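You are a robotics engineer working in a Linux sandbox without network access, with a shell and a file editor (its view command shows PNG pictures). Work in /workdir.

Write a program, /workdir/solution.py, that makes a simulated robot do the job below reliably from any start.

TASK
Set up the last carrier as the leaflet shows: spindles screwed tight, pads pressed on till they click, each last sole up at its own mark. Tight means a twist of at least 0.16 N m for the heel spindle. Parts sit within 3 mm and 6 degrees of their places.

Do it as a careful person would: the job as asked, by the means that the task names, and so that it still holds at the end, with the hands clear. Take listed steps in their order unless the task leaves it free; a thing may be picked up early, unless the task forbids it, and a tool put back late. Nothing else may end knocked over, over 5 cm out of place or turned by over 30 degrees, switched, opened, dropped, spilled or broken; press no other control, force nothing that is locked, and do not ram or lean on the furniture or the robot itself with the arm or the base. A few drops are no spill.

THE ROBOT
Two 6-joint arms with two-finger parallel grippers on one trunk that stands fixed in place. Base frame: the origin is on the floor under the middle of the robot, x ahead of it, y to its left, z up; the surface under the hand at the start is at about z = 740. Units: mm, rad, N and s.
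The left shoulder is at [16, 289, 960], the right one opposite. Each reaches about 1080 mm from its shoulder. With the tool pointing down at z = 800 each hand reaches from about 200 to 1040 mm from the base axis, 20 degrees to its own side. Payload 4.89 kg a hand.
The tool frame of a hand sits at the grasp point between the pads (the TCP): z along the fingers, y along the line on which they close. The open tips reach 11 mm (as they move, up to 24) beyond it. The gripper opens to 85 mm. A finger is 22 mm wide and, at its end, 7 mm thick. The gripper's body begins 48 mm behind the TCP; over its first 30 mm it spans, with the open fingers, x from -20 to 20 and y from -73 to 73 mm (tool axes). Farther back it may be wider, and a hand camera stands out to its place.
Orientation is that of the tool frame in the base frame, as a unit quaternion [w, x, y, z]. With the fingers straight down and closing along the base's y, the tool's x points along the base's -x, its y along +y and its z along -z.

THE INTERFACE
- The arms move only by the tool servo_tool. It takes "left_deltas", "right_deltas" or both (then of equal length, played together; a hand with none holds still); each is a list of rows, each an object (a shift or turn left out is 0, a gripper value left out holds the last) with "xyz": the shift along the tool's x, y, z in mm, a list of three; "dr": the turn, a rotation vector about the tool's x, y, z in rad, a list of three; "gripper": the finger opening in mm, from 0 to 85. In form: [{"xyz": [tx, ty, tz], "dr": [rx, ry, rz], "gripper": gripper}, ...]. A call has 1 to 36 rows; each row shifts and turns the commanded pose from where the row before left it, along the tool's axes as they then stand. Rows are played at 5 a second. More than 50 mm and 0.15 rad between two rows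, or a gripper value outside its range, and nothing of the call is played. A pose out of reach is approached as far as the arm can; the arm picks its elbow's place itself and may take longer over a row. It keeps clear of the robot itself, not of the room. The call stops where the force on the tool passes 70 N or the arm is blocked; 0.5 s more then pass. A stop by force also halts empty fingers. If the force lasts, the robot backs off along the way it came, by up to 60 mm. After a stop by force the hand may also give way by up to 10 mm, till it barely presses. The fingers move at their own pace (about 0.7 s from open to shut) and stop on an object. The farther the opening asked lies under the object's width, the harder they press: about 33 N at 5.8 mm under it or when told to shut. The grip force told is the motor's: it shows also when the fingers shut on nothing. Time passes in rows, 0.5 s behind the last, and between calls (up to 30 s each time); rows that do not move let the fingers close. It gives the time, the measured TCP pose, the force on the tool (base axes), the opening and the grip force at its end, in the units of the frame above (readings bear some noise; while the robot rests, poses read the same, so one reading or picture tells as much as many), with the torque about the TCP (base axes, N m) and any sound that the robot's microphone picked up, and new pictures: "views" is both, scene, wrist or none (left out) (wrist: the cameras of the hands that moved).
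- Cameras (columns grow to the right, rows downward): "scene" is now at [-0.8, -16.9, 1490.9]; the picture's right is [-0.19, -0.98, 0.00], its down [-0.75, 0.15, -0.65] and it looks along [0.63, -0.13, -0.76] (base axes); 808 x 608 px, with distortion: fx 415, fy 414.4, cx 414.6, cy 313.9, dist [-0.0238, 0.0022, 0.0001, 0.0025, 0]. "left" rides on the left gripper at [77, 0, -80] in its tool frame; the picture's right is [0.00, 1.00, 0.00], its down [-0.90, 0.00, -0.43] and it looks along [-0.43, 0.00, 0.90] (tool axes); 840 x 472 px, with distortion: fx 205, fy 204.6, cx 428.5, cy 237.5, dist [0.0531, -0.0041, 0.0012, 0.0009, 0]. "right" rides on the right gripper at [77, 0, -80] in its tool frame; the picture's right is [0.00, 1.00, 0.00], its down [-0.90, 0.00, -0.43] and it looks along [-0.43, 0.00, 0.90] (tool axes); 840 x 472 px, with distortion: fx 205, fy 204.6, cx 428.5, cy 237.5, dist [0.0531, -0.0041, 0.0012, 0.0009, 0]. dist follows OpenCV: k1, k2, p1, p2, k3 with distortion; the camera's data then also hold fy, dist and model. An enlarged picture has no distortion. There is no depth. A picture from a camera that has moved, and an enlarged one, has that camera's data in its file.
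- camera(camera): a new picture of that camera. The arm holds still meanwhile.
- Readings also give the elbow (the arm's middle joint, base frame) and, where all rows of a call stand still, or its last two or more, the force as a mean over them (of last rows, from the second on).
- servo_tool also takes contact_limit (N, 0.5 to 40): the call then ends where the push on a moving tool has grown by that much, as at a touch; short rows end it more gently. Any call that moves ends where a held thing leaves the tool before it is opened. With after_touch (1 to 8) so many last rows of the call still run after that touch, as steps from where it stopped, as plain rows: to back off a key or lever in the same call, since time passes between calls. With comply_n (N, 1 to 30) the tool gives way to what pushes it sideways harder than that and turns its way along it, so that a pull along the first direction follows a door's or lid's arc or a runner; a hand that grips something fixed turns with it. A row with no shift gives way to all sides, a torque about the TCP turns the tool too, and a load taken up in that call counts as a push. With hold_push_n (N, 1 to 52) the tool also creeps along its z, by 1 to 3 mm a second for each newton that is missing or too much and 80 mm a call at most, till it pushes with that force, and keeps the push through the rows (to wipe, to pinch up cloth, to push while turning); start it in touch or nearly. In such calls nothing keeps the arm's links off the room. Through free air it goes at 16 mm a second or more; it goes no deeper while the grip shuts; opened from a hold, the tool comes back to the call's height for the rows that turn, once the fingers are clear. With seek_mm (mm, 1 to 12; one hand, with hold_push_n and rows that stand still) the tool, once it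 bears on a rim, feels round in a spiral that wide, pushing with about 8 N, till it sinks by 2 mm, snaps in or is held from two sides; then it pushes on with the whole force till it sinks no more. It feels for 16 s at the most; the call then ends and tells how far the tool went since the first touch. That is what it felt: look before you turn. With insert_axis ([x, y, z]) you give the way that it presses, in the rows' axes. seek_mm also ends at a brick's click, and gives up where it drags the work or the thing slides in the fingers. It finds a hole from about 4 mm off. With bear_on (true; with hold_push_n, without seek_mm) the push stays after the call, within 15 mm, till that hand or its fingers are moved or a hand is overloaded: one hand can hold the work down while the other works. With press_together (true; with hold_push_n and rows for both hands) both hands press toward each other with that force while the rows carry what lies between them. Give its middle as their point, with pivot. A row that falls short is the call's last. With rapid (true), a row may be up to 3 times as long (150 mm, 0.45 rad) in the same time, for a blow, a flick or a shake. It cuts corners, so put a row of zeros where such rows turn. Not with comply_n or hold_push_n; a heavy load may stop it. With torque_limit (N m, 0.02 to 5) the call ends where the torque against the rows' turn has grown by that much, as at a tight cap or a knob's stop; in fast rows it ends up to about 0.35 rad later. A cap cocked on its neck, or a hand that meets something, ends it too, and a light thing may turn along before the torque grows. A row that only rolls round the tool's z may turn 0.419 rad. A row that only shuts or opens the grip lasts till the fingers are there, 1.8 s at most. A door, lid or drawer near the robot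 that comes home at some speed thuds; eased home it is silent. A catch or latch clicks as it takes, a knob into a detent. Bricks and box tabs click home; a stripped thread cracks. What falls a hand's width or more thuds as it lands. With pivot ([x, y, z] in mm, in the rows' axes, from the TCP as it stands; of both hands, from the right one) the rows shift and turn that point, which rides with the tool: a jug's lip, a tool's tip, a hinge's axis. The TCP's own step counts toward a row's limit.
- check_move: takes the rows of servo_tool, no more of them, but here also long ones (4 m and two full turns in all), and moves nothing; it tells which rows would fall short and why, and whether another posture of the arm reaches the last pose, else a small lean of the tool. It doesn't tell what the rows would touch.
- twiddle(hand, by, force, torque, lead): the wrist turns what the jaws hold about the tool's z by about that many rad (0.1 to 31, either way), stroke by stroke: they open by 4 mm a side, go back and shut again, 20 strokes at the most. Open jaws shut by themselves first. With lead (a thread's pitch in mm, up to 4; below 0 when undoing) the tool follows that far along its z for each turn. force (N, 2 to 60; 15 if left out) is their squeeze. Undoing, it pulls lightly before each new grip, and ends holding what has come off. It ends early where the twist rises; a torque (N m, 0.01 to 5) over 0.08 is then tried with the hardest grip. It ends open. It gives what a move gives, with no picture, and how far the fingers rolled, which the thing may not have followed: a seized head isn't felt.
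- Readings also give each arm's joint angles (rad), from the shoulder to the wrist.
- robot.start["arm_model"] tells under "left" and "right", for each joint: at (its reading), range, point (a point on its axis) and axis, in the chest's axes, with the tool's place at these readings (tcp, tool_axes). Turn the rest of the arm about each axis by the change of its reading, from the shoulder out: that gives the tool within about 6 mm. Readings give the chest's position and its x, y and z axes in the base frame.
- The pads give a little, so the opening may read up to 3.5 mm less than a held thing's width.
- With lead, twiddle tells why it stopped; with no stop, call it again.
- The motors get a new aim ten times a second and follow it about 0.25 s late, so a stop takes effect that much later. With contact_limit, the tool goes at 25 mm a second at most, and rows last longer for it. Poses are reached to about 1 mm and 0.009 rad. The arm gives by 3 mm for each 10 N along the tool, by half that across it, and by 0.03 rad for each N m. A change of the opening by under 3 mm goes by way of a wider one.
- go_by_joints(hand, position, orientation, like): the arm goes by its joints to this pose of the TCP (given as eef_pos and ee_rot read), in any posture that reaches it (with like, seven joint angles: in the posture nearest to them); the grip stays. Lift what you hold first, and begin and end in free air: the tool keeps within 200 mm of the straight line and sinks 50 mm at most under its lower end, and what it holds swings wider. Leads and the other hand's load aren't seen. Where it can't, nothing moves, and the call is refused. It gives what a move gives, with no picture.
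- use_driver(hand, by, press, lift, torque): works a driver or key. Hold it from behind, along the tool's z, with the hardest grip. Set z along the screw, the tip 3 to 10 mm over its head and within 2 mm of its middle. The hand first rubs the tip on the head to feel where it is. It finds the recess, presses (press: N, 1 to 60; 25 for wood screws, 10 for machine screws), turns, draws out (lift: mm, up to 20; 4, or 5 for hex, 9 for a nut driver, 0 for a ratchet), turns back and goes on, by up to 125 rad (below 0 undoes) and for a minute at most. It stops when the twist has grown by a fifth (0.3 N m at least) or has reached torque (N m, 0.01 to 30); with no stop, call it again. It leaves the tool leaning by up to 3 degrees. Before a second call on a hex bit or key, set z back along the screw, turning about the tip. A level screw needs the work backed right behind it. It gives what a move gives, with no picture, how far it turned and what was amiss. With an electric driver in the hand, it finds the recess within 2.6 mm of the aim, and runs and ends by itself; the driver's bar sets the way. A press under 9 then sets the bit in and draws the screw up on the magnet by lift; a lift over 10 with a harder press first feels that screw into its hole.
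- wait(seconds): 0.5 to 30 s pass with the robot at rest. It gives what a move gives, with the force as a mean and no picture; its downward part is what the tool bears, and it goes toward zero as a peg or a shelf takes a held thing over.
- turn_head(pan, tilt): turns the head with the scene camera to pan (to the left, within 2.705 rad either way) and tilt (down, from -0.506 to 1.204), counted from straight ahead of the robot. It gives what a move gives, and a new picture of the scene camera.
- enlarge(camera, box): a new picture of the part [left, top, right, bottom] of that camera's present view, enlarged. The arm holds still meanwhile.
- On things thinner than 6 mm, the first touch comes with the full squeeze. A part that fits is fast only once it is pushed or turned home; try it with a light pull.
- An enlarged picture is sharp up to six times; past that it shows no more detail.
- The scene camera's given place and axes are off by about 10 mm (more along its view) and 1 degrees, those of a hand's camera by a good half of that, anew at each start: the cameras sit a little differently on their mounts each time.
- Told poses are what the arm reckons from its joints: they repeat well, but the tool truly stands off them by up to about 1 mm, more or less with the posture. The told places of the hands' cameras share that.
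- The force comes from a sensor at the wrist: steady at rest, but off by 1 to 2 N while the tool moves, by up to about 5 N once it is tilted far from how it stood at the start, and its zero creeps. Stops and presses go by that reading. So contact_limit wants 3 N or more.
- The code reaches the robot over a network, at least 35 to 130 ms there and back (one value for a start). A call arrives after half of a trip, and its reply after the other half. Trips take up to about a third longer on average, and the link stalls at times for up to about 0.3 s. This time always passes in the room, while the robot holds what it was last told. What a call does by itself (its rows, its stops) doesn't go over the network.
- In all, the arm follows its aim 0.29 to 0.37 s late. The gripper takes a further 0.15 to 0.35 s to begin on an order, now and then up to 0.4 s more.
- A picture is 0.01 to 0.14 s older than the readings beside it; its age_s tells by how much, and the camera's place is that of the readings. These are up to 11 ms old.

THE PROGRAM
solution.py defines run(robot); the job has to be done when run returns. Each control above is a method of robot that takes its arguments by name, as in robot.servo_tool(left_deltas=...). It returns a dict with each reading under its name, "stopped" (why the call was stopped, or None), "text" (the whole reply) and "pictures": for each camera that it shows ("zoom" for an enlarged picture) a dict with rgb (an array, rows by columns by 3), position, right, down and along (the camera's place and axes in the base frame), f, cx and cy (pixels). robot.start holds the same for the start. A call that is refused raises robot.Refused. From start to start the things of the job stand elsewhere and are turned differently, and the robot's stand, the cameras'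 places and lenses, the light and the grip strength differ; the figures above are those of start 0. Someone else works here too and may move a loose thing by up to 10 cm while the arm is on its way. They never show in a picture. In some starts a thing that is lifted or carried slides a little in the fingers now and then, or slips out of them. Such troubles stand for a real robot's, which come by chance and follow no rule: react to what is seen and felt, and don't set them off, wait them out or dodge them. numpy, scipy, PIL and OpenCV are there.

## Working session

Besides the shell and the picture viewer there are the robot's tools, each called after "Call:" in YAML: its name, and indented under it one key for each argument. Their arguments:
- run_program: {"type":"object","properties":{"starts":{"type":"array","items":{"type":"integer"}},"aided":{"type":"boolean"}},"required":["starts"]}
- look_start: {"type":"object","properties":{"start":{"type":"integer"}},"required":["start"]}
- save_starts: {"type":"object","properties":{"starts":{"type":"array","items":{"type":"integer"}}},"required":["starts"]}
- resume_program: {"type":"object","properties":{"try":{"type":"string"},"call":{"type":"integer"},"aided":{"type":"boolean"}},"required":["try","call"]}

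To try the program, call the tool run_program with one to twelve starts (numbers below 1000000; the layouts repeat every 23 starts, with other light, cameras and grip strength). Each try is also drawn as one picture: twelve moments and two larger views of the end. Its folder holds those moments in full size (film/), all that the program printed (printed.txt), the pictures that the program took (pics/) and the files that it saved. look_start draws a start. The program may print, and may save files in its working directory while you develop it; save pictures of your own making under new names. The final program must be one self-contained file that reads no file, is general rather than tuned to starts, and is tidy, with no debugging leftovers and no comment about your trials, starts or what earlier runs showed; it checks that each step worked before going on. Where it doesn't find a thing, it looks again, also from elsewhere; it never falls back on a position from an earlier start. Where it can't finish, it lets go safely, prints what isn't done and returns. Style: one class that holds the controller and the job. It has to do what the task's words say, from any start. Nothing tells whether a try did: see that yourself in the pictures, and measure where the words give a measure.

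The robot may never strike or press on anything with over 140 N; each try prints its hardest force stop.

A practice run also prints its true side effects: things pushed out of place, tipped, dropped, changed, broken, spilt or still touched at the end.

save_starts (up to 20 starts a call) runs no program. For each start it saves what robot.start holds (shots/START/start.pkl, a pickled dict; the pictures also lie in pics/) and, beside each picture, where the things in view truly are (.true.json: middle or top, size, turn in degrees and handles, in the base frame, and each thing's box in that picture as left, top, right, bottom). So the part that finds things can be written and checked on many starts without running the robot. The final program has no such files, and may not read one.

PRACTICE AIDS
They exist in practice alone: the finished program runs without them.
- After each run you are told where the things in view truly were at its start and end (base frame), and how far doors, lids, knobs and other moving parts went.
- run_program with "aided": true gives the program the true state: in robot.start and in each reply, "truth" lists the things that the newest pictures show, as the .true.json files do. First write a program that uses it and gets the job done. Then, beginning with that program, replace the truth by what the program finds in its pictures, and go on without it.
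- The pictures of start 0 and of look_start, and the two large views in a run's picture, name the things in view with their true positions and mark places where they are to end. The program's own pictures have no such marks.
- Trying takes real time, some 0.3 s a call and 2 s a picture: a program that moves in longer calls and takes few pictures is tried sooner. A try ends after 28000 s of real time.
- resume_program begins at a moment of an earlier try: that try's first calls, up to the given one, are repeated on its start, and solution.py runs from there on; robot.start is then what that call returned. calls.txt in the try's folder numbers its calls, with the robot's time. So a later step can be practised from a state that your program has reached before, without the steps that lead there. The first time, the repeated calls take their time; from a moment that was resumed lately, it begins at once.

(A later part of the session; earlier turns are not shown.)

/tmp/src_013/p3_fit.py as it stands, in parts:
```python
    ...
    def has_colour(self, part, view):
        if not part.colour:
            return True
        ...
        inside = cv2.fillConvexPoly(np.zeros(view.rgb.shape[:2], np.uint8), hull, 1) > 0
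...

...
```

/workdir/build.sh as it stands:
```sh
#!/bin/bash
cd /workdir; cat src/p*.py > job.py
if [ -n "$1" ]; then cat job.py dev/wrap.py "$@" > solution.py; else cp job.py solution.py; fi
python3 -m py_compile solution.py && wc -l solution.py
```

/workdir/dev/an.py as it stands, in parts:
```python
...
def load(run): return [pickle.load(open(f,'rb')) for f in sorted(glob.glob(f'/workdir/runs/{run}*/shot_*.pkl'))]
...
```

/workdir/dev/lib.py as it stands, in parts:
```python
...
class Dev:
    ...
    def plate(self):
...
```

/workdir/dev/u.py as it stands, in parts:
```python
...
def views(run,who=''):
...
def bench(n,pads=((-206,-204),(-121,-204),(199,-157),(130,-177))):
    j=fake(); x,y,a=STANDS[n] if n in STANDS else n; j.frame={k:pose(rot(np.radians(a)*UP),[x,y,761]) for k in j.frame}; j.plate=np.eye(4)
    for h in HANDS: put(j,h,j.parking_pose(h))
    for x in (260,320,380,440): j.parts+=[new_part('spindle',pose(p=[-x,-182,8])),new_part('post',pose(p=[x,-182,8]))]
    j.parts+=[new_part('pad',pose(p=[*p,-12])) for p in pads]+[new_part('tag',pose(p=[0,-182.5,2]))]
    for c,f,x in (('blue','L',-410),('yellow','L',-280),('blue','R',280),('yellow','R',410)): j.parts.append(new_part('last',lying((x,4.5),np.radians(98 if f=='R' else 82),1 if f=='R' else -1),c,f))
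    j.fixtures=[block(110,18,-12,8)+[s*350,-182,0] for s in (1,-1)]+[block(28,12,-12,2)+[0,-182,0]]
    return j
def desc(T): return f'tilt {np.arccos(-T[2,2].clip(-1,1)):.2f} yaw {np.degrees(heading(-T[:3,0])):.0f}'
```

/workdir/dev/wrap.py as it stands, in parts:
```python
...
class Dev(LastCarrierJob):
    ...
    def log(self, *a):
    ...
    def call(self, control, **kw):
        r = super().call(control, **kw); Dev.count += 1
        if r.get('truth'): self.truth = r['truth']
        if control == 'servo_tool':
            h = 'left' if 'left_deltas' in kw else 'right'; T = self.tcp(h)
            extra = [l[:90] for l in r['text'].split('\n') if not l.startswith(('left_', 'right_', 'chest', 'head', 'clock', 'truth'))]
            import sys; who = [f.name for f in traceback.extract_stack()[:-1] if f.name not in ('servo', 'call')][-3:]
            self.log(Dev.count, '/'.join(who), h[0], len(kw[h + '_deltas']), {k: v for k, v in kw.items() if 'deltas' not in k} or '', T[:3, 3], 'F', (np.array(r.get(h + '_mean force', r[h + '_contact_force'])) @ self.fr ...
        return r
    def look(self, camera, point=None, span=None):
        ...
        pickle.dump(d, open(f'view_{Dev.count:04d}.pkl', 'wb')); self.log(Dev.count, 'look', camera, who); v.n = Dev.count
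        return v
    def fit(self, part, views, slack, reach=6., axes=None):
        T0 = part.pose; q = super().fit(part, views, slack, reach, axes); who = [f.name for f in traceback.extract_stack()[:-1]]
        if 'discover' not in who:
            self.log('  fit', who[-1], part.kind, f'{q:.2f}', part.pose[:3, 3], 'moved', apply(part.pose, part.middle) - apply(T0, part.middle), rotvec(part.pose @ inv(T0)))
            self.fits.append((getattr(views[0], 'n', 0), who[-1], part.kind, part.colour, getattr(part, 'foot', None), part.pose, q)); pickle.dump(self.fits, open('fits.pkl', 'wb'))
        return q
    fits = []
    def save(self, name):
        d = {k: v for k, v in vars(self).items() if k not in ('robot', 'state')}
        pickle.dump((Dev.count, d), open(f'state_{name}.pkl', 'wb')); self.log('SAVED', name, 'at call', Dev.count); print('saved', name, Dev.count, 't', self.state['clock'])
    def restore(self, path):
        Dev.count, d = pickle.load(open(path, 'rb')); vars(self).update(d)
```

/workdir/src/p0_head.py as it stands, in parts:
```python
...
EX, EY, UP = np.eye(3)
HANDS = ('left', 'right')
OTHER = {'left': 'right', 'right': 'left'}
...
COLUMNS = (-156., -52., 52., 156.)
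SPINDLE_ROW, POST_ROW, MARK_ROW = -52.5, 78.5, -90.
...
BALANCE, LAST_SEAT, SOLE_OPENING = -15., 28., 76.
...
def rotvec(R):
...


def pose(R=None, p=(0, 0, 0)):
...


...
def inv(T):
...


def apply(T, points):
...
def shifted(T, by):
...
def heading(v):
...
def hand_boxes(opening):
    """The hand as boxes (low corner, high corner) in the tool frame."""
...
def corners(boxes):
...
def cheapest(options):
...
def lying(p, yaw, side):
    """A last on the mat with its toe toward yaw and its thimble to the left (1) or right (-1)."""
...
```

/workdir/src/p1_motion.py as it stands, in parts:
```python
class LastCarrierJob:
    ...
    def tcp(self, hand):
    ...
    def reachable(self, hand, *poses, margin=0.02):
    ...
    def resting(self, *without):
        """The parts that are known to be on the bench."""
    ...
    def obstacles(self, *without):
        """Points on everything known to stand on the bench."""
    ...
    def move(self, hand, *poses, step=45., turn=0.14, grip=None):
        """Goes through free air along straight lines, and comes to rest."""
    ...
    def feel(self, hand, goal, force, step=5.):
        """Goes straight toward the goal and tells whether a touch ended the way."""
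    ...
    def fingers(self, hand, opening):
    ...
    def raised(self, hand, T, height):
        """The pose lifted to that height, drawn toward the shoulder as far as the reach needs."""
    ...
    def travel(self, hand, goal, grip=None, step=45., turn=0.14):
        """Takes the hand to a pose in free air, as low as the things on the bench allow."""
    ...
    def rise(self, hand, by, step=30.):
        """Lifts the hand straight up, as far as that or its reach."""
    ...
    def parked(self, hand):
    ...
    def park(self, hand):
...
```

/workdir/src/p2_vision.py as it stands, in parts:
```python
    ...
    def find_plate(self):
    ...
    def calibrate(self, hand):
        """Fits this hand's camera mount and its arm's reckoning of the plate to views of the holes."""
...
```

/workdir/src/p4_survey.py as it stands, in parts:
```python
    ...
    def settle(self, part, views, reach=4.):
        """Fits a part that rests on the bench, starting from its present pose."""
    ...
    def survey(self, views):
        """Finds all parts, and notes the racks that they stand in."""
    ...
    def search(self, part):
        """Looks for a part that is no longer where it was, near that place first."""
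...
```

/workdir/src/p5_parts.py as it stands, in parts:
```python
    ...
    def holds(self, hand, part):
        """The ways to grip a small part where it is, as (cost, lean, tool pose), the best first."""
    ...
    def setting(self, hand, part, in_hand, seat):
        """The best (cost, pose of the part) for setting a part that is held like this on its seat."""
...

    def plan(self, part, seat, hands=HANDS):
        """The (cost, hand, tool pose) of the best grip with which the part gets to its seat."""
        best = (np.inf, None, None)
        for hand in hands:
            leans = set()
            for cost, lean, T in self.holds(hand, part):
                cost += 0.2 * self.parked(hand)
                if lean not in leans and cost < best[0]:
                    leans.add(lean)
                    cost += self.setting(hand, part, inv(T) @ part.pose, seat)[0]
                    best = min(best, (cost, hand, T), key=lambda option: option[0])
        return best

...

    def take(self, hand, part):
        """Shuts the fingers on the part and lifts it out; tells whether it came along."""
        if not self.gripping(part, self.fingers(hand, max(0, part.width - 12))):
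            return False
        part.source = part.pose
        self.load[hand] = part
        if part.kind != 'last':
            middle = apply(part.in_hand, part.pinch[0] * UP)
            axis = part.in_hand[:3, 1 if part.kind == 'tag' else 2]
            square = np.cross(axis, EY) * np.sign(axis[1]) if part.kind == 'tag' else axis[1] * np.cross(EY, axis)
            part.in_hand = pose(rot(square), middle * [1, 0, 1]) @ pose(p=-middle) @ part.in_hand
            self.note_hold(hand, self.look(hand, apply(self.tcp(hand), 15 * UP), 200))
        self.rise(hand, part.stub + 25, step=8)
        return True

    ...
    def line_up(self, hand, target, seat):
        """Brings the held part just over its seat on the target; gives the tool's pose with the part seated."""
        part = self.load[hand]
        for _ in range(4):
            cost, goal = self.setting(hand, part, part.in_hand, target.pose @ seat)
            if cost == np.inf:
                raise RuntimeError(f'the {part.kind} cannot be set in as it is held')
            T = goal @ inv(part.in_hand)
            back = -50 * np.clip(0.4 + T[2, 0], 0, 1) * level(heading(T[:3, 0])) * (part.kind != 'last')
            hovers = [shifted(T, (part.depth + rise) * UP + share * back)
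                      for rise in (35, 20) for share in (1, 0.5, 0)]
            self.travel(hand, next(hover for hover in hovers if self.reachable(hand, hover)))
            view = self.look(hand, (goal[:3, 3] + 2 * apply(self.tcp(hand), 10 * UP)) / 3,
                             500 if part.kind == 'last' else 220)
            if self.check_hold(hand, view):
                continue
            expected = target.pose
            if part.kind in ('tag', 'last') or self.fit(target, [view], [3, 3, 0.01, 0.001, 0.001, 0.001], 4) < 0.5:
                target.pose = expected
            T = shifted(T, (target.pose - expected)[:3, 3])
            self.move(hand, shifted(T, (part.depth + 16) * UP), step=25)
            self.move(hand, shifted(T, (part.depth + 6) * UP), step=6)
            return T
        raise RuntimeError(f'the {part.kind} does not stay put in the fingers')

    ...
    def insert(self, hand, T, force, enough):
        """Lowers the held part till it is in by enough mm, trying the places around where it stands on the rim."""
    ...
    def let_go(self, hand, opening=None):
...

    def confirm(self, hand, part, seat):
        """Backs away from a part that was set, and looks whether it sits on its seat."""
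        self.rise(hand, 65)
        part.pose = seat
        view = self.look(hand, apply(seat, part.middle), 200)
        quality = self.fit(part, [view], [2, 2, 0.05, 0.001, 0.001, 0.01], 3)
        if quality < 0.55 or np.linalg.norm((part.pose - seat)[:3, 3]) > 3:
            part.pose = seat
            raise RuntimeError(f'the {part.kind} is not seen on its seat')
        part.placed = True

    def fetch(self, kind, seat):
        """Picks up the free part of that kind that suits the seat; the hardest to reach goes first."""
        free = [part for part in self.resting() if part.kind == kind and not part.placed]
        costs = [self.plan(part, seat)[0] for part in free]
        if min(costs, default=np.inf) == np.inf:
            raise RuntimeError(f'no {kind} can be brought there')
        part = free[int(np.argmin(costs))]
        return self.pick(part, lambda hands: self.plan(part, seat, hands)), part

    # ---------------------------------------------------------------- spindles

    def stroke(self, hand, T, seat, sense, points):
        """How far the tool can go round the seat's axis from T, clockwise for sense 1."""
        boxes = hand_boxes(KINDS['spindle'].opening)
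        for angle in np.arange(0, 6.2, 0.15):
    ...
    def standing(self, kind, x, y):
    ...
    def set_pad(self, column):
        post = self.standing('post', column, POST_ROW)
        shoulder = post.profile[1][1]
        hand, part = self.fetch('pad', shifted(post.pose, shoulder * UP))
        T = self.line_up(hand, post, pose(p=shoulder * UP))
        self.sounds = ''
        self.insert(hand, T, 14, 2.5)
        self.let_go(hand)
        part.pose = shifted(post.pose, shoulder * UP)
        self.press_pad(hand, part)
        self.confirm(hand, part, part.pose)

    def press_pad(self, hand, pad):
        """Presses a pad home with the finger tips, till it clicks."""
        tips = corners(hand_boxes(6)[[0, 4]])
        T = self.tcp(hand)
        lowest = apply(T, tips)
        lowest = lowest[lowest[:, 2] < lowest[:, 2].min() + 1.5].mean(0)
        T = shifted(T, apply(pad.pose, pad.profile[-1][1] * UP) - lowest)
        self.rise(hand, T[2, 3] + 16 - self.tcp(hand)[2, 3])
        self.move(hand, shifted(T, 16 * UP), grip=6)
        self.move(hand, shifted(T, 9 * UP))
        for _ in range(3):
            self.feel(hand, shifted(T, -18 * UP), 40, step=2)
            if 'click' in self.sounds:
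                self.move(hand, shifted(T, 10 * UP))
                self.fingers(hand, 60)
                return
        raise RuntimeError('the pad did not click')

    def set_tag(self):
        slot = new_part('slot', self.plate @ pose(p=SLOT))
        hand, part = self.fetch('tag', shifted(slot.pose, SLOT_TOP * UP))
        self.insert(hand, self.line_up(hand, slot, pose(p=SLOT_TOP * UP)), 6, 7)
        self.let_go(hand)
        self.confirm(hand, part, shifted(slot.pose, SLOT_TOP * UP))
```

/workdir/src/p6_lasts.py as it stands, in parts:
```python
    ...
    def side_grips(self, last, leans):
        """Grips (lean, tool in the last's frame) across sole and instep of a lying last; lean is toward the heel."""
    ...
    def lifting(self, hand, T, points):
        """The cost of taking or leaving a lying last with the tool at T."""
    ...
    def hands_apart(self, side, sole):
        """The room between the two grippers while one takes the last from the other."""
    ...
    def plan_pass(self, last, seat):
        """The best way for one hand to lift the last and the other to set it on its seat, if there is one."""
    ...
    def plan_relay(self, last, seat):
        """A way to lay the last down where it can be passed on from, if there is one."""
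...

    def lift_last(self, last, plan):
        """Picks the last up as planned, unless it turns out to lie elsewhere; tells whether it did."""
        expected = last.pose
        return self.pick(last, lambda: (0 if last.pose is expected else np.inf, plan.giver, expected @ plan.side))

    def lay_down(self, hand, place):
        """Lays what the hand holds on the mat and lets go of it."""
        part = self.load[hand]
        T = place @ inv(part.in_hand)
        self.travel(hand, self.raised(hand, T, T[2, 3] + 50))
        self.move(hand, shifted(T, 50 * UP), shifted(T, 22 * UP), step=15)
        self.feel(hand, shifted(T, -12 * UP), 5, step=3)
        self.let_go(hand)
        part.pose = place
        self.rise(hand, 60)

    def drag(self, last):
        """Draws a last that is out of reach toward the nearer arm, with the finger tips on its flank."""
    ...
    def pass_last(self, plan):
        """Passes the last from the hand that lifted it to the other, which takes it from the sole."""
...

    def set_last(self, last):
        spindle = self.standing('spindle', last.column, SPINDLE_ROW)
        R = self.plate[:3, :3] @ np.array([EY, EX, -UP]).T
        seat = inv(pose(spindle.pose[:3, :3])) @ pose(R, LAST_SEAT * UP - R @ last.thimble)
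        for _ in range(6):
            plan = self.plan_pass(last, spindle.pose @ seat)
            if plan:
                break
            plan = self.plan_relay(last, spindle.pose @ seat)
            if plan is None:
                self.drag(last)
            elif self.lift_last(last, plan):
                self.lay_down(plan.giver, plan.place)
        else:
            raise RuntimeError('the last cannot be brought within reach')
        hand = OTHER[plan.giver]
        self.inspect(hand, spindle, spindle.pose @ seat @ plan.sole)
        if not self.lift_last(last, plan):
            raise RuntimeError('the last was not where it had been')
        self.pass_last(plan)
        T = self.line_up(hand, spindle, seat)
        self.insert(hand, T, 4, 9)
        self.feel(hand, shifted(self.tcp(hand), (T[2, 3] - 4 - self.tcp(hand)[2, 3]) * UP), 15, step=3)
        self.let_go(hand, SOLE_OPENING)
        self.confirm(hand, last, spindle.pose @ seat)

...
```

View /workdir/start0/pics/000_scene.png

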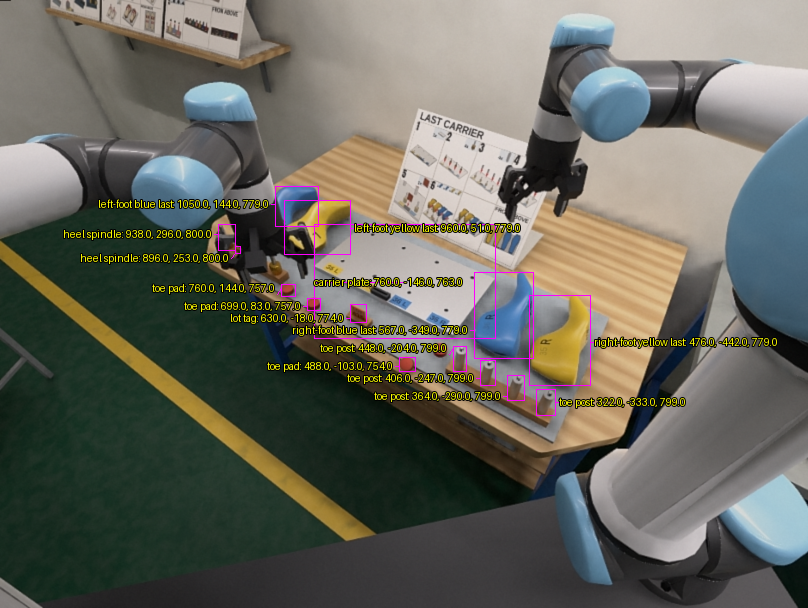

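```bash
cd /workdir; grep -n "press_pad\|click" runs/013_start*/log.txt | cut -c1-220 | head -40; grep -rn "click" runs/*/printed.txt | cut -c1-200 | head
```

```text
runs/013_start0/log.txt:463:  625.0 284 press_pad/rise/move r 3  [-149.23   75.97  115.26] F [ 0.7 -0.5  0.4] Mz -0.02 w 43.9 0.1 right joints allow a turn about the tool's z of: [2.967, -2.967]
runs/013_start0/log.txt:464:  626.3 285 set_pad/press_pad/move r 3  [-161.32   81.64  120.86] F [ 1.2 -0.5  1. ] Mz 0.0 w 6.1 0.0 right joints allow a turn about the tool's z of: [2.967, -2.967]
runs/013_start0/log.txt:465:  627.7 286 set_pad/press_pad/move r 3  [-161.25   81.57  113.36] F [ 1.  -0.5  1.2] Mz 0.01 w 6.1 0.0 right joints allow a turn about the tool's z of: [2.967, -2.967]
runs/013_start0/log.txt:466:  631.2 287 set_pad/press_pad/feel r 14 {'contact_limit': 40} [-160.48   81.06   93.36] F [ 0.3 -1.8 13.1] Mz 0.01 w 7.6 4.5 right joints allow a turn about the tool's z of: [2.967, -2.967]
runs/013_start0/log.txt:467:  633.5 288 set_pad/press_pad/feel r 4 {'contact_limit': 40} [-161.11   81.57   88.56] F [ 2.2 -2.8 18.5] Mz 0.0 w 7.9 23.5 right joints allow a turn about the tool's z of: [2.967, -2.967]
runs/013_start0/log.txt:468:  634.6 289 set_pad/press_pad/feel r 2 {'contact_limit': 40} [-160.97   81.57   88.56] F [ 2.8 -4.  21.1] Mz -0.01 w 7.9 24.0 right joints allow a turn about the tool's z of: [2.967, -2.967]
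runs/013_start0/log.txt:469:  634.6 FAILED the pad did not click
runs/013_start3/log.txt:303:  547.5 233 press_pad/rise/move r 3  [ 55.55  76.47 113.  ] F [ 0.4 -0.1  0. ] Mz 0.0 w 44.5 0.1 right joints allow a turn about the tool's z of: [3.316, -2.618]
runs/013_start3/log.txt:304:  548.9 234 set_pad/press_pad/move r 3  [ 52.51  78.39 118.9 ] F [ 0.2 -0.4  0.1] Mz -0.02 w 5.3 0.1 right joints allow a turn about the tool's z of: [3.316, -2.618]
runs/013_start3/log.txt:305:  550.2 235 set_pad/press_pad/move r 3  [ 51.88  78.18 112.5 ] F [ 0.5 -0.3  0.7] Mz 0.01 w 5.3 0.0 right joints allow a turn about the tool's z of: [3.316, -2.618]
runs/013_start3/log.txt:306:  553.8 236 set_pad/press_pad/feel r 14 {'contact_limit': 40} [51.74 77.75 94.2 ] F [ 1.2 -2.8 17.1] Mz 0.01 w 5.3 0.7 right joints allow a turn about the tool's z of: [3.316, -2.618]
runs/013_start3/log.txt:307:  555.5 237 set_pad/press_pad/feel r 5 {'contact_limit': 40} [50.89 78.32 87.4 ] F [-0.1 -3.4 21.5] Mz 0.02 w 8.0 11.1 right joints allow a turn about the tool's z of: [3.316, -2.618]
runs/013_start3/log.txt:308:  556.6 238 set_pad/press_pad/feel r 2 {'contact_limit': 40} [50.96 78.25 87.4 ] F [ 0.8 -3.8 25.7] Mz 0.02 w 8.0 10.8 right joints allow a turn about the tool's z of: [3.316, -2.618]
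runs/013_start3/log.txt:309:  556.6 FAILED the pad did not click
runs/013_start7/log.txt:332:  534.3 233 press_pad/rise/move l 3  [-154.95   83.61  115.78] F [ 0.6  0.2 -0.3] Mz -0.04 w 43.9 0.0 left joints allow a turn about the tool's z of: [5.585, -0.524]
runs/013_start7/log.txt:333:  535.7 234 set_pad/press_pad/move l 3  [-154.99   70.81  119.98] F [ 0.6  0.7 -0.1] Mz -0.03 w 5.5 0.1 left joints allow a turn about the tool's z of: [5.411, -0.524]
runs/013_start7/log.txt:334:  537.0 235 set_pad/press_pad/move l 3  [-155.59   70.41  113.08] F [-0.4  0.4  0.3] Mz -0.01 w 5.5 0.1 left joints allow a turn about the tool's z of: [5.411, -0.524]
runs/013_start7/log.txt:335:  541.4 236 set_pad/press_pad/feel l 14 {'contact_limit': 40} [-155.28   72.01   87.78] F [0.6 0.6 5.4] Mz 0.02 w 7.9 28.7 left joints allow a turn about the tool's z of: [5.411, -0.524]
runs/013_start7/log.txt:336:  542.4 237 set_pad/press_pad/feel l 1 {'contact_limit': 40} [-155.58   71.81   87.88] F [1.2 1.2 8.5] Mz 0.0 w 7.9 28.1 left joints allow a turn about the tool's z of: [5.411, -0.524]
runs/013_start7/log.txt:337:  543.5 238 set_pad/press_pad/feel l 2 {'contact_limit': 40} [-155.38   71.41   87.68] F [ 1.3  1.9 12.3] Mz 0.0 w 7.9 28.7 left joints allow a turn about the tool's z of: [5.411, -0.524]
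runs/013_start7/log.txt:338:  543.5 FAILED the pad did not click
runs/013_start0/printed.txt:8:d (-156,) FAILED the pad did not click
runs/013_start3/printed.txt:9:d (52,) FAILED the pad did not click
runs/013_start3/printed.txt:18:    raise RuntimeError('the pad did not click')
runs/013_start3/printed.txt:19:RuntimeError: the pad did not click
runs/013_start7/printed.txt:8:d (-156,) FAILED the pad did not click
```

```bash
cd /workdir; cp -r src /tmp/src_pre014; python3 - <<'EOF'
import re
s=open('src/p5_parts.py').read()
a=s.index("    def plan(self, part, seat, hands=HANDS):"); b=s.index("    def take(self, hand, part):")
s=s[:a]+'''    def plan(self, part, seat):
        """The (cost, hand, tool pose) of the best grip with which the part gets to its seat."""
        best = (np.inf, None, None)
        for hand in HANDS:
            leans = set()
            for cost, lean, T in self.holds(hand, part):
                cost += 0.2 * self.parked(hand)
                if lean not in leans and cost < best[0]:
                    leans.add(lean)
                    cost += self.setting(hand, part, inv(T) @ part.pose, seat)[0]
                    best = cheapest([best, (cost, hand, T)])
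        return best

    def hover(self, hand, T, rise, grip=None):
        """Takes the hand over the pose T, with the other arm out of the way."""
        self.park(OTHER[hand])
        over = self.raised(hand, T, T[2, 3] + rise)
        if over is None:
            raise RuntimeError(f'the {hand} arm cannot get over its goal')
        self.travel(hand, over, grip)

    def view_of(self, hand, part):
        return self.look(hand, apply(part.pose, part.middle), 2.2 * np.ptp(part.rings, axis=(0, 1)).max() + 80)

    def pick(self, hand, part, T):
        """Looks at a part from over the grip T, grips it and lifts it; tells whether it did."""
        self.hover(hand, T, max(75 if part.kind == 'last' else 60, 120 - T[2, 3]), part.opening)
        before, view = part.pose, self.view_of(hand, part)
        if self.settle(part, [view]) < 0.55 or not self.has_colour(part, view):
            part.pose = before
            self.search(part)
            return False
        shift = apply(part.pose, part.middle) - apply(before, part.middle)
        if np.linalg.norm(shift) > 10 or part.pose[:3, 2] @ before[:3, 2] < 0.98:
            return False
        T = shifted(T, shift) if part.kind == 'pad' else part.pose @ inv(before) @ T
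        self.move(hand, shifted(T, 60 * UP), shifted(T, 52 * UP), step=15)
        if self.feel(hand, T, 7):
            self.rise(hand, 60)
            self.search(part)
            return False
        self.move(hand, T)
        part.in_hand = inv(self.tcp(hand)) @ part.pose
        if self.take(hand, part):
            return True
        self.fingers(hand, part.opening)
        self.rise(hand, 60)
        return False

'''+s[b:]
a=s.index("    def confirm(self"); b=s.index("    # ---------------------------------------------------------------- spindles")
s=s[:a]+'''    def confirm(self, hand, part, seat):
        """Backs away from a part that was set, and looks whether it sits on its seat."""
        self.rise(hand, 65)
        part.pose = seat
        quality = self.fit(part, [self.view_of(hand, part)], [2, 2, 0.05, 0.001, 0.001, 0.01], 3)
        if quality < 0.55 or np.linalg.norm((part.pose - seat)[:3, 3]) > 3:
            part.pose = seat
            raise RuntimeError(f'the {part.kind} is not seen on its seat')
        part.placed = True

    def fetch(self, kind, seat):
        """Picks up the free part of that kind that suits the seat best, unless one is in hand."""
        for _ in range(6):
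            for hand, part in self.load.items():
                if part is not None:
                    return hand, part
            free = [part for part in self.resting() if part.kind == kind and not part.placed]
            cost, hand, T, part = min(((*self.plan(part, seat), part) for part in free),
                                      key=lambda option: option[0], default=(np.inf,) * 4)
            if cost == np.inf:
                break
            self.pick(hand, part, T)
        raise RuntimeError(f'no {kind} can be brought there')

'''+s[b:]
s=s.replace('''            self.travel(hand, next(hover for hover in hovers if self.reachable(hand, hover)))
''','''            self.travel(hand, max(hovers, key=lambda hover: self.reachable(hand, hover)))
''')
a=s.index("        self.sounds = ''\n        self.insert(hand, T, 14"); b=s.index("    def set_tag")
s=s[:a]+'''        self.sounds = ''
        self.insert(hand, T, 14, 2.5)
        self.let_go(hand)
        part.pose = shifted(post.pose, shoulder * UP)
        if 'click' not in self.sounds:
            self.press_pad(hand, part)
        self.confirm(hand, part, part.pose)

    def press_pad(self, hand, pad):
        """Presses a pad home with the tips of the shut fingers, till it clicks."""
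        T = self.tcp(hand)
        tips = apply(T, corners(hand_boxes(0)[[0, 4]]))
        lowest = tips[tips[:, 2] < tips[:, 2].min() + 1.5].mean(0)
        T = shifted(T, apply(pad.pose, pad.profile[-1][1] * UP) - lowest)
        self.rise(hand, T[2, 3] + 16 - self.tcp(hand)[2, 3])
        self.move(hand, shifted(T, 16 * UP), grip=0)
        self.move(hand, shifted(T, 10 * UP))
        for force in (22, 18, 15):
            self.feel(hand, shifted(T, -20 * UP), force, step=2)
            if 'click' in self.sounds:
                self.move(hand, shifted(T, 12 * UP))
                self.fingers(hand, 60)
                return
        raise RuntimeError('the pad did not click')

'''+s[b:]
open('src/p5_parts.py','w').write(s)

s=open('src/p6_lasts.py').read()
a=s.index("    def lift_last"); b=s.index("    def lay_down")
s=s[:a]+s[b:]
s=s.replace("        self.travel(hand, self.raised(hand, T, T[2, 3] + 50))\n","        self.hover(hand, T, 50)\n")
a=s.index("    def set_last")
s=s[:a]+'''    def bring_last(self, last, spindle, seat):
        """Gets the last sole up into the hand that can set it on the spindle, and gives that hand."""
        for _ in range(9):
            plan = self.plan_pass(last, spindle.pose @ seat)
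            if plan:
                self.inspect(OTHER[plan.giver], spindle, spindle.pose @ seat @ plan.sole)
                if self.pick(plan.giver, last, last.pose @ plan.side):
                    self.pass_last(plan)
                    return OTHER[plan.giver]
                continue
            plan = self.plan_relay(last, spindle.pose @ seat)
            if plan is None:
                self.drag(last)
            elif self.pick(plan.giver, last, last.pose @ plan.side):
                self.lay_down(plan.giver, plan.place)
        raise RuntimeError('the last cannot be brought within reach')

    def inspect(self, hand, part, T):
        """Fits a part on the plate in a view from over the tool pose T."""
        self.hover(hand, T, 50, 85)
        before = part.pose
        if self.fit(part, [self.view_of(hand, part)], [3, 3, 0.01, 1e-3, 1e-3, 1e-3]) < 0.5:
            part.pose = before
            raise RuntimeError(f'the {part.kind} is not seen in its place')

    def set_last(self, last):
        spindle = self.standing('spindle', last.column, SPINDLE_ROW)
        R = self.plate[:3, :3] @ np.array([EY, EX, -UP]).T
        seat = inv(pose(spindle.pose[:3, :3])) @ pose(R, LAST_SEAT * UP - R @ last.thimble)
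        hand = self.bring_last(last, spindle, seat)
        T = self.line_up(hand, spindle, seat)
        self.insert(hand, T, 4, 9)
        self.feel(hand, shifted(self.tcp(hand), (T[2, 3] - 4 - self.tcp(hand)[2, 3]) * UP), 15, step=3)
        self.let_go(hand, SOLE_OPENING)
        self.confirm(hand, last, spindle.pose @ seat)
'''
open('src/p6_lasts.py','w').write(s)

s=open('dev/wrap.py').read()
s=s.replace("extra = [l[:90] for l in r['text'].split('\\n') if not l.startswith(('left_', 'right_', 'chest', 'head', 'clock', 'truth'))]","extra = [l[:200] for l in r['text'].split('\\n') if not l.startswith(('left_', 'right_', 'chest', 'head', 'clock', 'truth')) and 'joints allow' not in l]")
s=s.replace("'Mz', r[h + '_moment'][2]","'M', (np.array(r[h + '_moment']) @ self.frame[h][:3, :3])")
s=s.replace("if 'discover' not in who:","if 'discover' not in who and who[-1] != 'sight_load':")
s=s.replace("    fits = []\n","""    fits = []
    def sight_load(self, hand, views, start, *a, **k):
        q, T = super().sight_load(hand, views, start, *a, **k); part = self.load[hand]
        self.log('  sight', traceback.extract_stack()[-2].name, part.kind, f'{q:.2f}', 'in tool', T[:3, 3], 'moved', apply(T, part.middle) - apply(start, part.middle), rotvec(T @ inv(start)))
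        self.fits.append((getattr(views[0], 'n', 0), 'sight', part.kind, part.colour, getattr(part, 'foot', None), self.tcp(hand) @ T, q)); pickle.dump(self.fits, open('fits.pkl', 'wb'))
        return q, T
""")
open('dev/wrap.py','w').write(s)

s=open('dev/u.py').read()
s=s.replace("j.plate=np.eye(4)\n    for h in HANDS: put","j.plate=np.eye(4); j.parts=[]\n    for h in HANDS: put")
s=s.replace("    j.fixtures=[block","    for p,x in zip(j.parts[-4:],(52,-156,156,-52)): p.column=x\n    j.fixtures=[block")
open('dev/u.py','w').write(s)
EOF
cat > dev/t4.py <<'EOF'
from u import *
import time
def filled(n):
    j=bench(n)
    for kind,row,z in (('spindle',SPINDLE_ROW,0),('post',POST_ROW,0),('pad',POST_ROW,63),('tag',-100,16)):
        for p,x in zip([p for p in j.parts if p.kind==kind],COLUMNS if kind!='tag' else (0,)): p.pose=pose(p=[x,row,z]); p.placed=True
    return j
def seat_of(last):
    R=np.array([EY,EX,-UP]).T; return pose(R,[last.column,SPINDLE_ROW,LAST_SEAT]-R@last.thimble)
if __name__=='__main__':
  for n in map(int,sys.argv[1:]):
    j=filled(n); L={(p.colour[0]+p.foot):p for p in j.parts if p.kind=='last'}
    for k in ('bR','yR','yL','bL'):
        last=L[k]; seat=seat_of(last)
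        for it in range(4):
            t=time.time(); pl=j.plan_pass(last,seat)
            if pl:
                print(n,k,'pass',pl.giver,desc(last.pose@pl.side),'side',pl.side[:3,3],'sole',pl.sole[:3,3],desc(seat@pl.sole),'meet',pl.place[:3,3],f'{np.degrees(heading(pl.place[:3,0])):.0f}',desc(pl.place@pl.side),desc(pl.place@pl.sole),f'apart {j.hands_apart(pl.side,pl.sole):.1f} {time.time()-t:.1f}s'); last.pose=seat; break
            pl=j.plan_relay(last,seat)
            if pl:
                print(n,k,'relay',pl.giver,desc(last.pose@pl.side),pl.side[:3,3],'to',pl.place[:2,3],f'{np.degrees(heading(pl.place[:3,0])):.0f}',desc(pl.place@pl.side),f'{time.time()-t:.1f}s'); last.pose=pl.place; continue
            print(n,k,'drag needed',f'{time.time()-t:.1f}s'); last.pose=shifted(last.pose,[70,-50,0])
EOF
./build.sh; cd dev; python3 t4.py 0 2 3 7
```

```text
1523 solution.py
0 bR pass right tilt 0.35 yaw 76 side [ 17.75  -4.14 -20.  ] sole [-28.   0. -24.] tilt 0.15 yaw 90 meet [330. -40. 215.] 30 tilt 1.57 yaw 7 tilt 0.15 yaw 30 apart 5.1 0.5s
0 yR pass right tilt 0.35 yaw 76 side [ 17.75  -4.14 -20.  ] sole [-28.   0. -24.] tilt 0.15 yaw 90 meet [330. -40. 215.] 30 tilt 1.57 yaw 7 tilt 0.15 yaw 30 apart 5.1 0.4s
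0 yL relay left tilt 0.54 yaw 96 [ 16.   0. -20.] to [380.  10.] 60 tilt 0.54 yaw 74 1.2s
0 yL pass right tilt 0.35 yaw 82 side [ 17.75   4.14 -20.  ] sole [-28.   0. -24.] tilt 0.15 yaw 90 meet [330. -40. 215.] 90 tilt 1.57 yaw 113 tilt 0.15 yaw 90 apart 5.1 0.4s
0 bL relay left tilt 0.78 yaw 96 [  1.71  20.89 -16.95] to [330.  10.] 120 tilt 0.78 yaw 134 1.2s
0 bL pass right tilt 0.35 yaw 142 side [ 17.75   4.14 -20.  ] sole [-28.   0. -24.] tilt 0.15 yaw 90 meet [330. -40. 215.] 90 tilt 1.57 yaw 113 tilt 0.15 yaw 90 apart 5.1 0.3s
2 bR pass right tilt 0.35 yaw 76 side [ 17.75  -4.14 -20.  ] sole [-28.   0. -24.] tilt 0.15 yaw 90 meet [330. -40. 215.] 30 tilt 1.57 yaw 7 tilt 0.15 yaw 30 apart 5.1 0.6s
2 yR pass right tilt 0.35 yaw 76 side [ 17.75  -4.14 -20.  ] sole [-28.   0. -24.] tilt 0.15 yaw 90 meet [330. -40. 215.] 30 tilt 1.57 yaw 7 tilt 0.15 yaw 30 apart 5.1 0.6s
2 yL pass left tilt 0.23 yaw 101 side [ 16.   0. -20.] sole [-36.   0. -24.] tilt 0.15 yaw 90 meet [330. -40. 215.] 0 tilt 1.57 yaw 11 tilt 0.15 yaw 0 apart 5.5 0.6s
2 bL relay left tilt 0.40 yaw 97 [ 16.   0. -20.] to [330.  10.] 120 tilt 0.40 yaw 135 2.0s
2 bL pass right tilt 0.35 yaw 142 side [ 17.75   4.14 -20.  ] sole [-28.   0. -24.] tilt 0.15 yaw 90 meet [330. -40. 215.] 120 tilt 1.57 yaw 143 tilt 0.15 yaw 120 apart 5.1 0.7s
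3 bR pass right tilt 0.35 yaw 76 side [ 17.75  -4.14 -20.  ] sole [-28.   0. -24.] tilt 0.15 yaw 90 meet [330. -40. 215.] 30 tilt 1.57 yaw 7 tilt 0.15 yaw 30 apart 5.1 0.7s
3 yR pass right tilt 0.35 yaw 76 side [ 17.75  -4.14 -20.  ] sole [-28.   0. -24.] tilt 0.15 yaw 90 meet [330. -40. 215.] 30 tilt 1.57 yaw 7 tilt 0.15 yaw 30 apart 5.1 0.5s
3 yL relay left tilt 0.68 yaw 96 [  8.84  13.1  -18.5 ] to [330.  10.] 120 tilt 0.68 yaw 134 0.8s
3 yL pass right tilt 0.23 yaw 139 side [ 16.   0. -20.] sole [-52.   0. -24.] tilt 0.15 yaw 90 meet [330. -40. 215.] 150 tilt 1.57 yaw 161 tilt 0.15 yaw 150 apart 18.2 0.2s
3 bL drag needed 0.1s
3 bL relay left tilt 0.68 yaw 96 [  8.13  14.41 -18.35] to [330.  10.] 120 tilt 0.68 yaw 134 1.2s
3 bL pass right tilt 0.35 yaw 142 side [ 17.75   4.14 -20.  ] sole [-28.   0. -24.] tilt 0.15 yaw 90 meet [330. -40. 215.] 120 tilt 1.57 yaw 143 tilt 0.15 yaw 120 apart 5.1 0.4s
7 bR pass left tilt 0.35 yaw 76 side [ 17.75  -4.14 -20.  ] sole [-28.   0. -24.] tilt 0.15 yaw 90 meet [330. -40. 215.] 90 tilt 1.57 yaw 67 tilt 0.15 yaw 90 apart 5.1 0.5s
7 yR pass right tilt 0.35 yaw 76 side [ 17.75  -4.14 -20.  ] sole [-28.   0. -24.] tilt 0.15 yaw 90 meet [330. -40. 215.] -150 tilt 1.57 yaw -173 tilt 0.15 yaw -150 apart 5.1 0.5s
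7 yL relay left tilt 0.24 yaw 99 [ 16.   0. -20.] to [330.  10.] 120 tilt 0.24 yaw 137 1.1s
7 yL pass right tilt 0.35 yaw 142 side [ 17.75   4.14 -20.  ] sole [-28.   0. -24.] tilt 0.15 yaw 90 meet [330. -40. 215.] 0 tilt 1.57 yaw 23 tilt 0.15 yaw 0 apart 5.1 0.3s
7 bL relay left tilt 0.24 yaw 99 [ 16.   0. -20.] to [330.  10.] 120 tilt 0.24 yaw 137 1.4s
7 bL pass right tilt 0.35 yaw 142 side [ 17.75   4.14 -20.  ] sole [-28.   0. -24.] tilt 0.15 yaw 90 meet [330. -40. 215.] 0 tilt 1.57 yaw 23 tilt 0.15 yaw 0 apart 5.1 0.4s
```

```bash
cd /workdir; cat > dev/d3.py <<'EOF'
class Exp(Dev):
    off = np.zeros(3)
    def insert(self, hand, T, force, enough):
        self.log('OFFSET', self.off); return super().insert(hand, shifted(T, self.off), force, enough)
def run(robot):
    j = Exp(robot); t = time.time()
    j.find_plate(); views = j.calibrate('left') + j.calibrate('right'); j.survey(views)
    for p in j.parts: j.log(p.kind, p.colour, getattr(p, 'foot', ''), p.pose[:3, 3], p.pose[:3, 2])
    j.save('survey'); x = j.frame['left'][0, 3]
    L = {p.colour[0] + p.foot: p for p in j.parts if p.kind == 'last'}
    def off(v, f):
        def g(*a): j.off = np.array(v, float); f(*a)
        return g
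    def to_plate(last):
        pts = j.obstacles(last)
        c, h, side = cheapest((abs(l) + j.lifting(h, last.pose @ s, pts), h, s) for l, s in j.side_grips(last, (0, .2, .35, .5, .6, .7)) for h in HANDS)
        if not j.pick(h, last, last.pose @ side): raise RuntimeError('no pick')
        j.lay_down(h, shifted(lying((-100, 15), heading(last.pose[:3, 0]), -np.sign(last.pose[2, 1])), 12 * UP) if last is L['yL'] else lying((-290, 0), heading(last.pose[:3, 0]), -np.sign(last.pose[2, 1])))
    def only_pass(last):
        R = np.array([EY, EX, -UP]).T; pl = j.plan_pass(last, pose(R, [last.column, SPINDLE_ROW, LAST_SEAT] - R @ last.thimble))
        if not j.pick(pl.giver, last, last.pose @ pl.side): raise RuntimeError('no pick')
        j.save('picked'); j.pass_last(pl)
    if abs(x - 760) < 15:
        steps = [('p', off(o, j.set_post), c) for o, c in zip(((0, 0, 0), (2.5, 0, 0), (0, -3, 0), (0, 0, 0)), COLUMNS)] + [('d', off(o, j.set_pad), c) for o, c in zip(((0, 0, 0), (2.5, 0, 0), (0, -3, 0), (0, 0, 0)), COLUMNS)] + [('t', off((0, 2, 0), lambda _: j.set_tag()), 0)]
    elif x > 815:
        steps = [('yL', to_plate, L['yL']), ('drag', j.drag, L['bL']), ('bL', to_plate, L['bL']), ('pass', only_pass, L['bR'])]
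    else:
        steps = [(n, f, c) for n, f in (('s', j.set_spindle), ('p', j.set_post), ('d', j.set_pad)) for c in (156, -156)] + [('bR', j.set_last, L['bR']), ('yL', j.set_last, L['yL'])]
    for name, step, arg in steps:
        name += str(int(arg)) if np.isscalar(arg) else ''
        try: step(arg); j.save(name)
        except Exception as e:
            print(name, 'FAILED', repr(e)[:300]); j.log('FAILED', traceback.format_exc())
            if name[0] not in 'pdt' or name == 'pass': break
            for h in HANDS:
                if j.load[h]: j.let_go(h)
                j.rise(h, 40)
    print('wall', time.time() - t)
EOF
sed -i "s/; print('saved', name, Dev.count, 't', self.state\['clock'\])/; print(name, Dev.count, round(self.state['clock']), end='; ')/" dev/wrap.py
./build.sh dev/d3.py
```

```text
1600 solution.py
```

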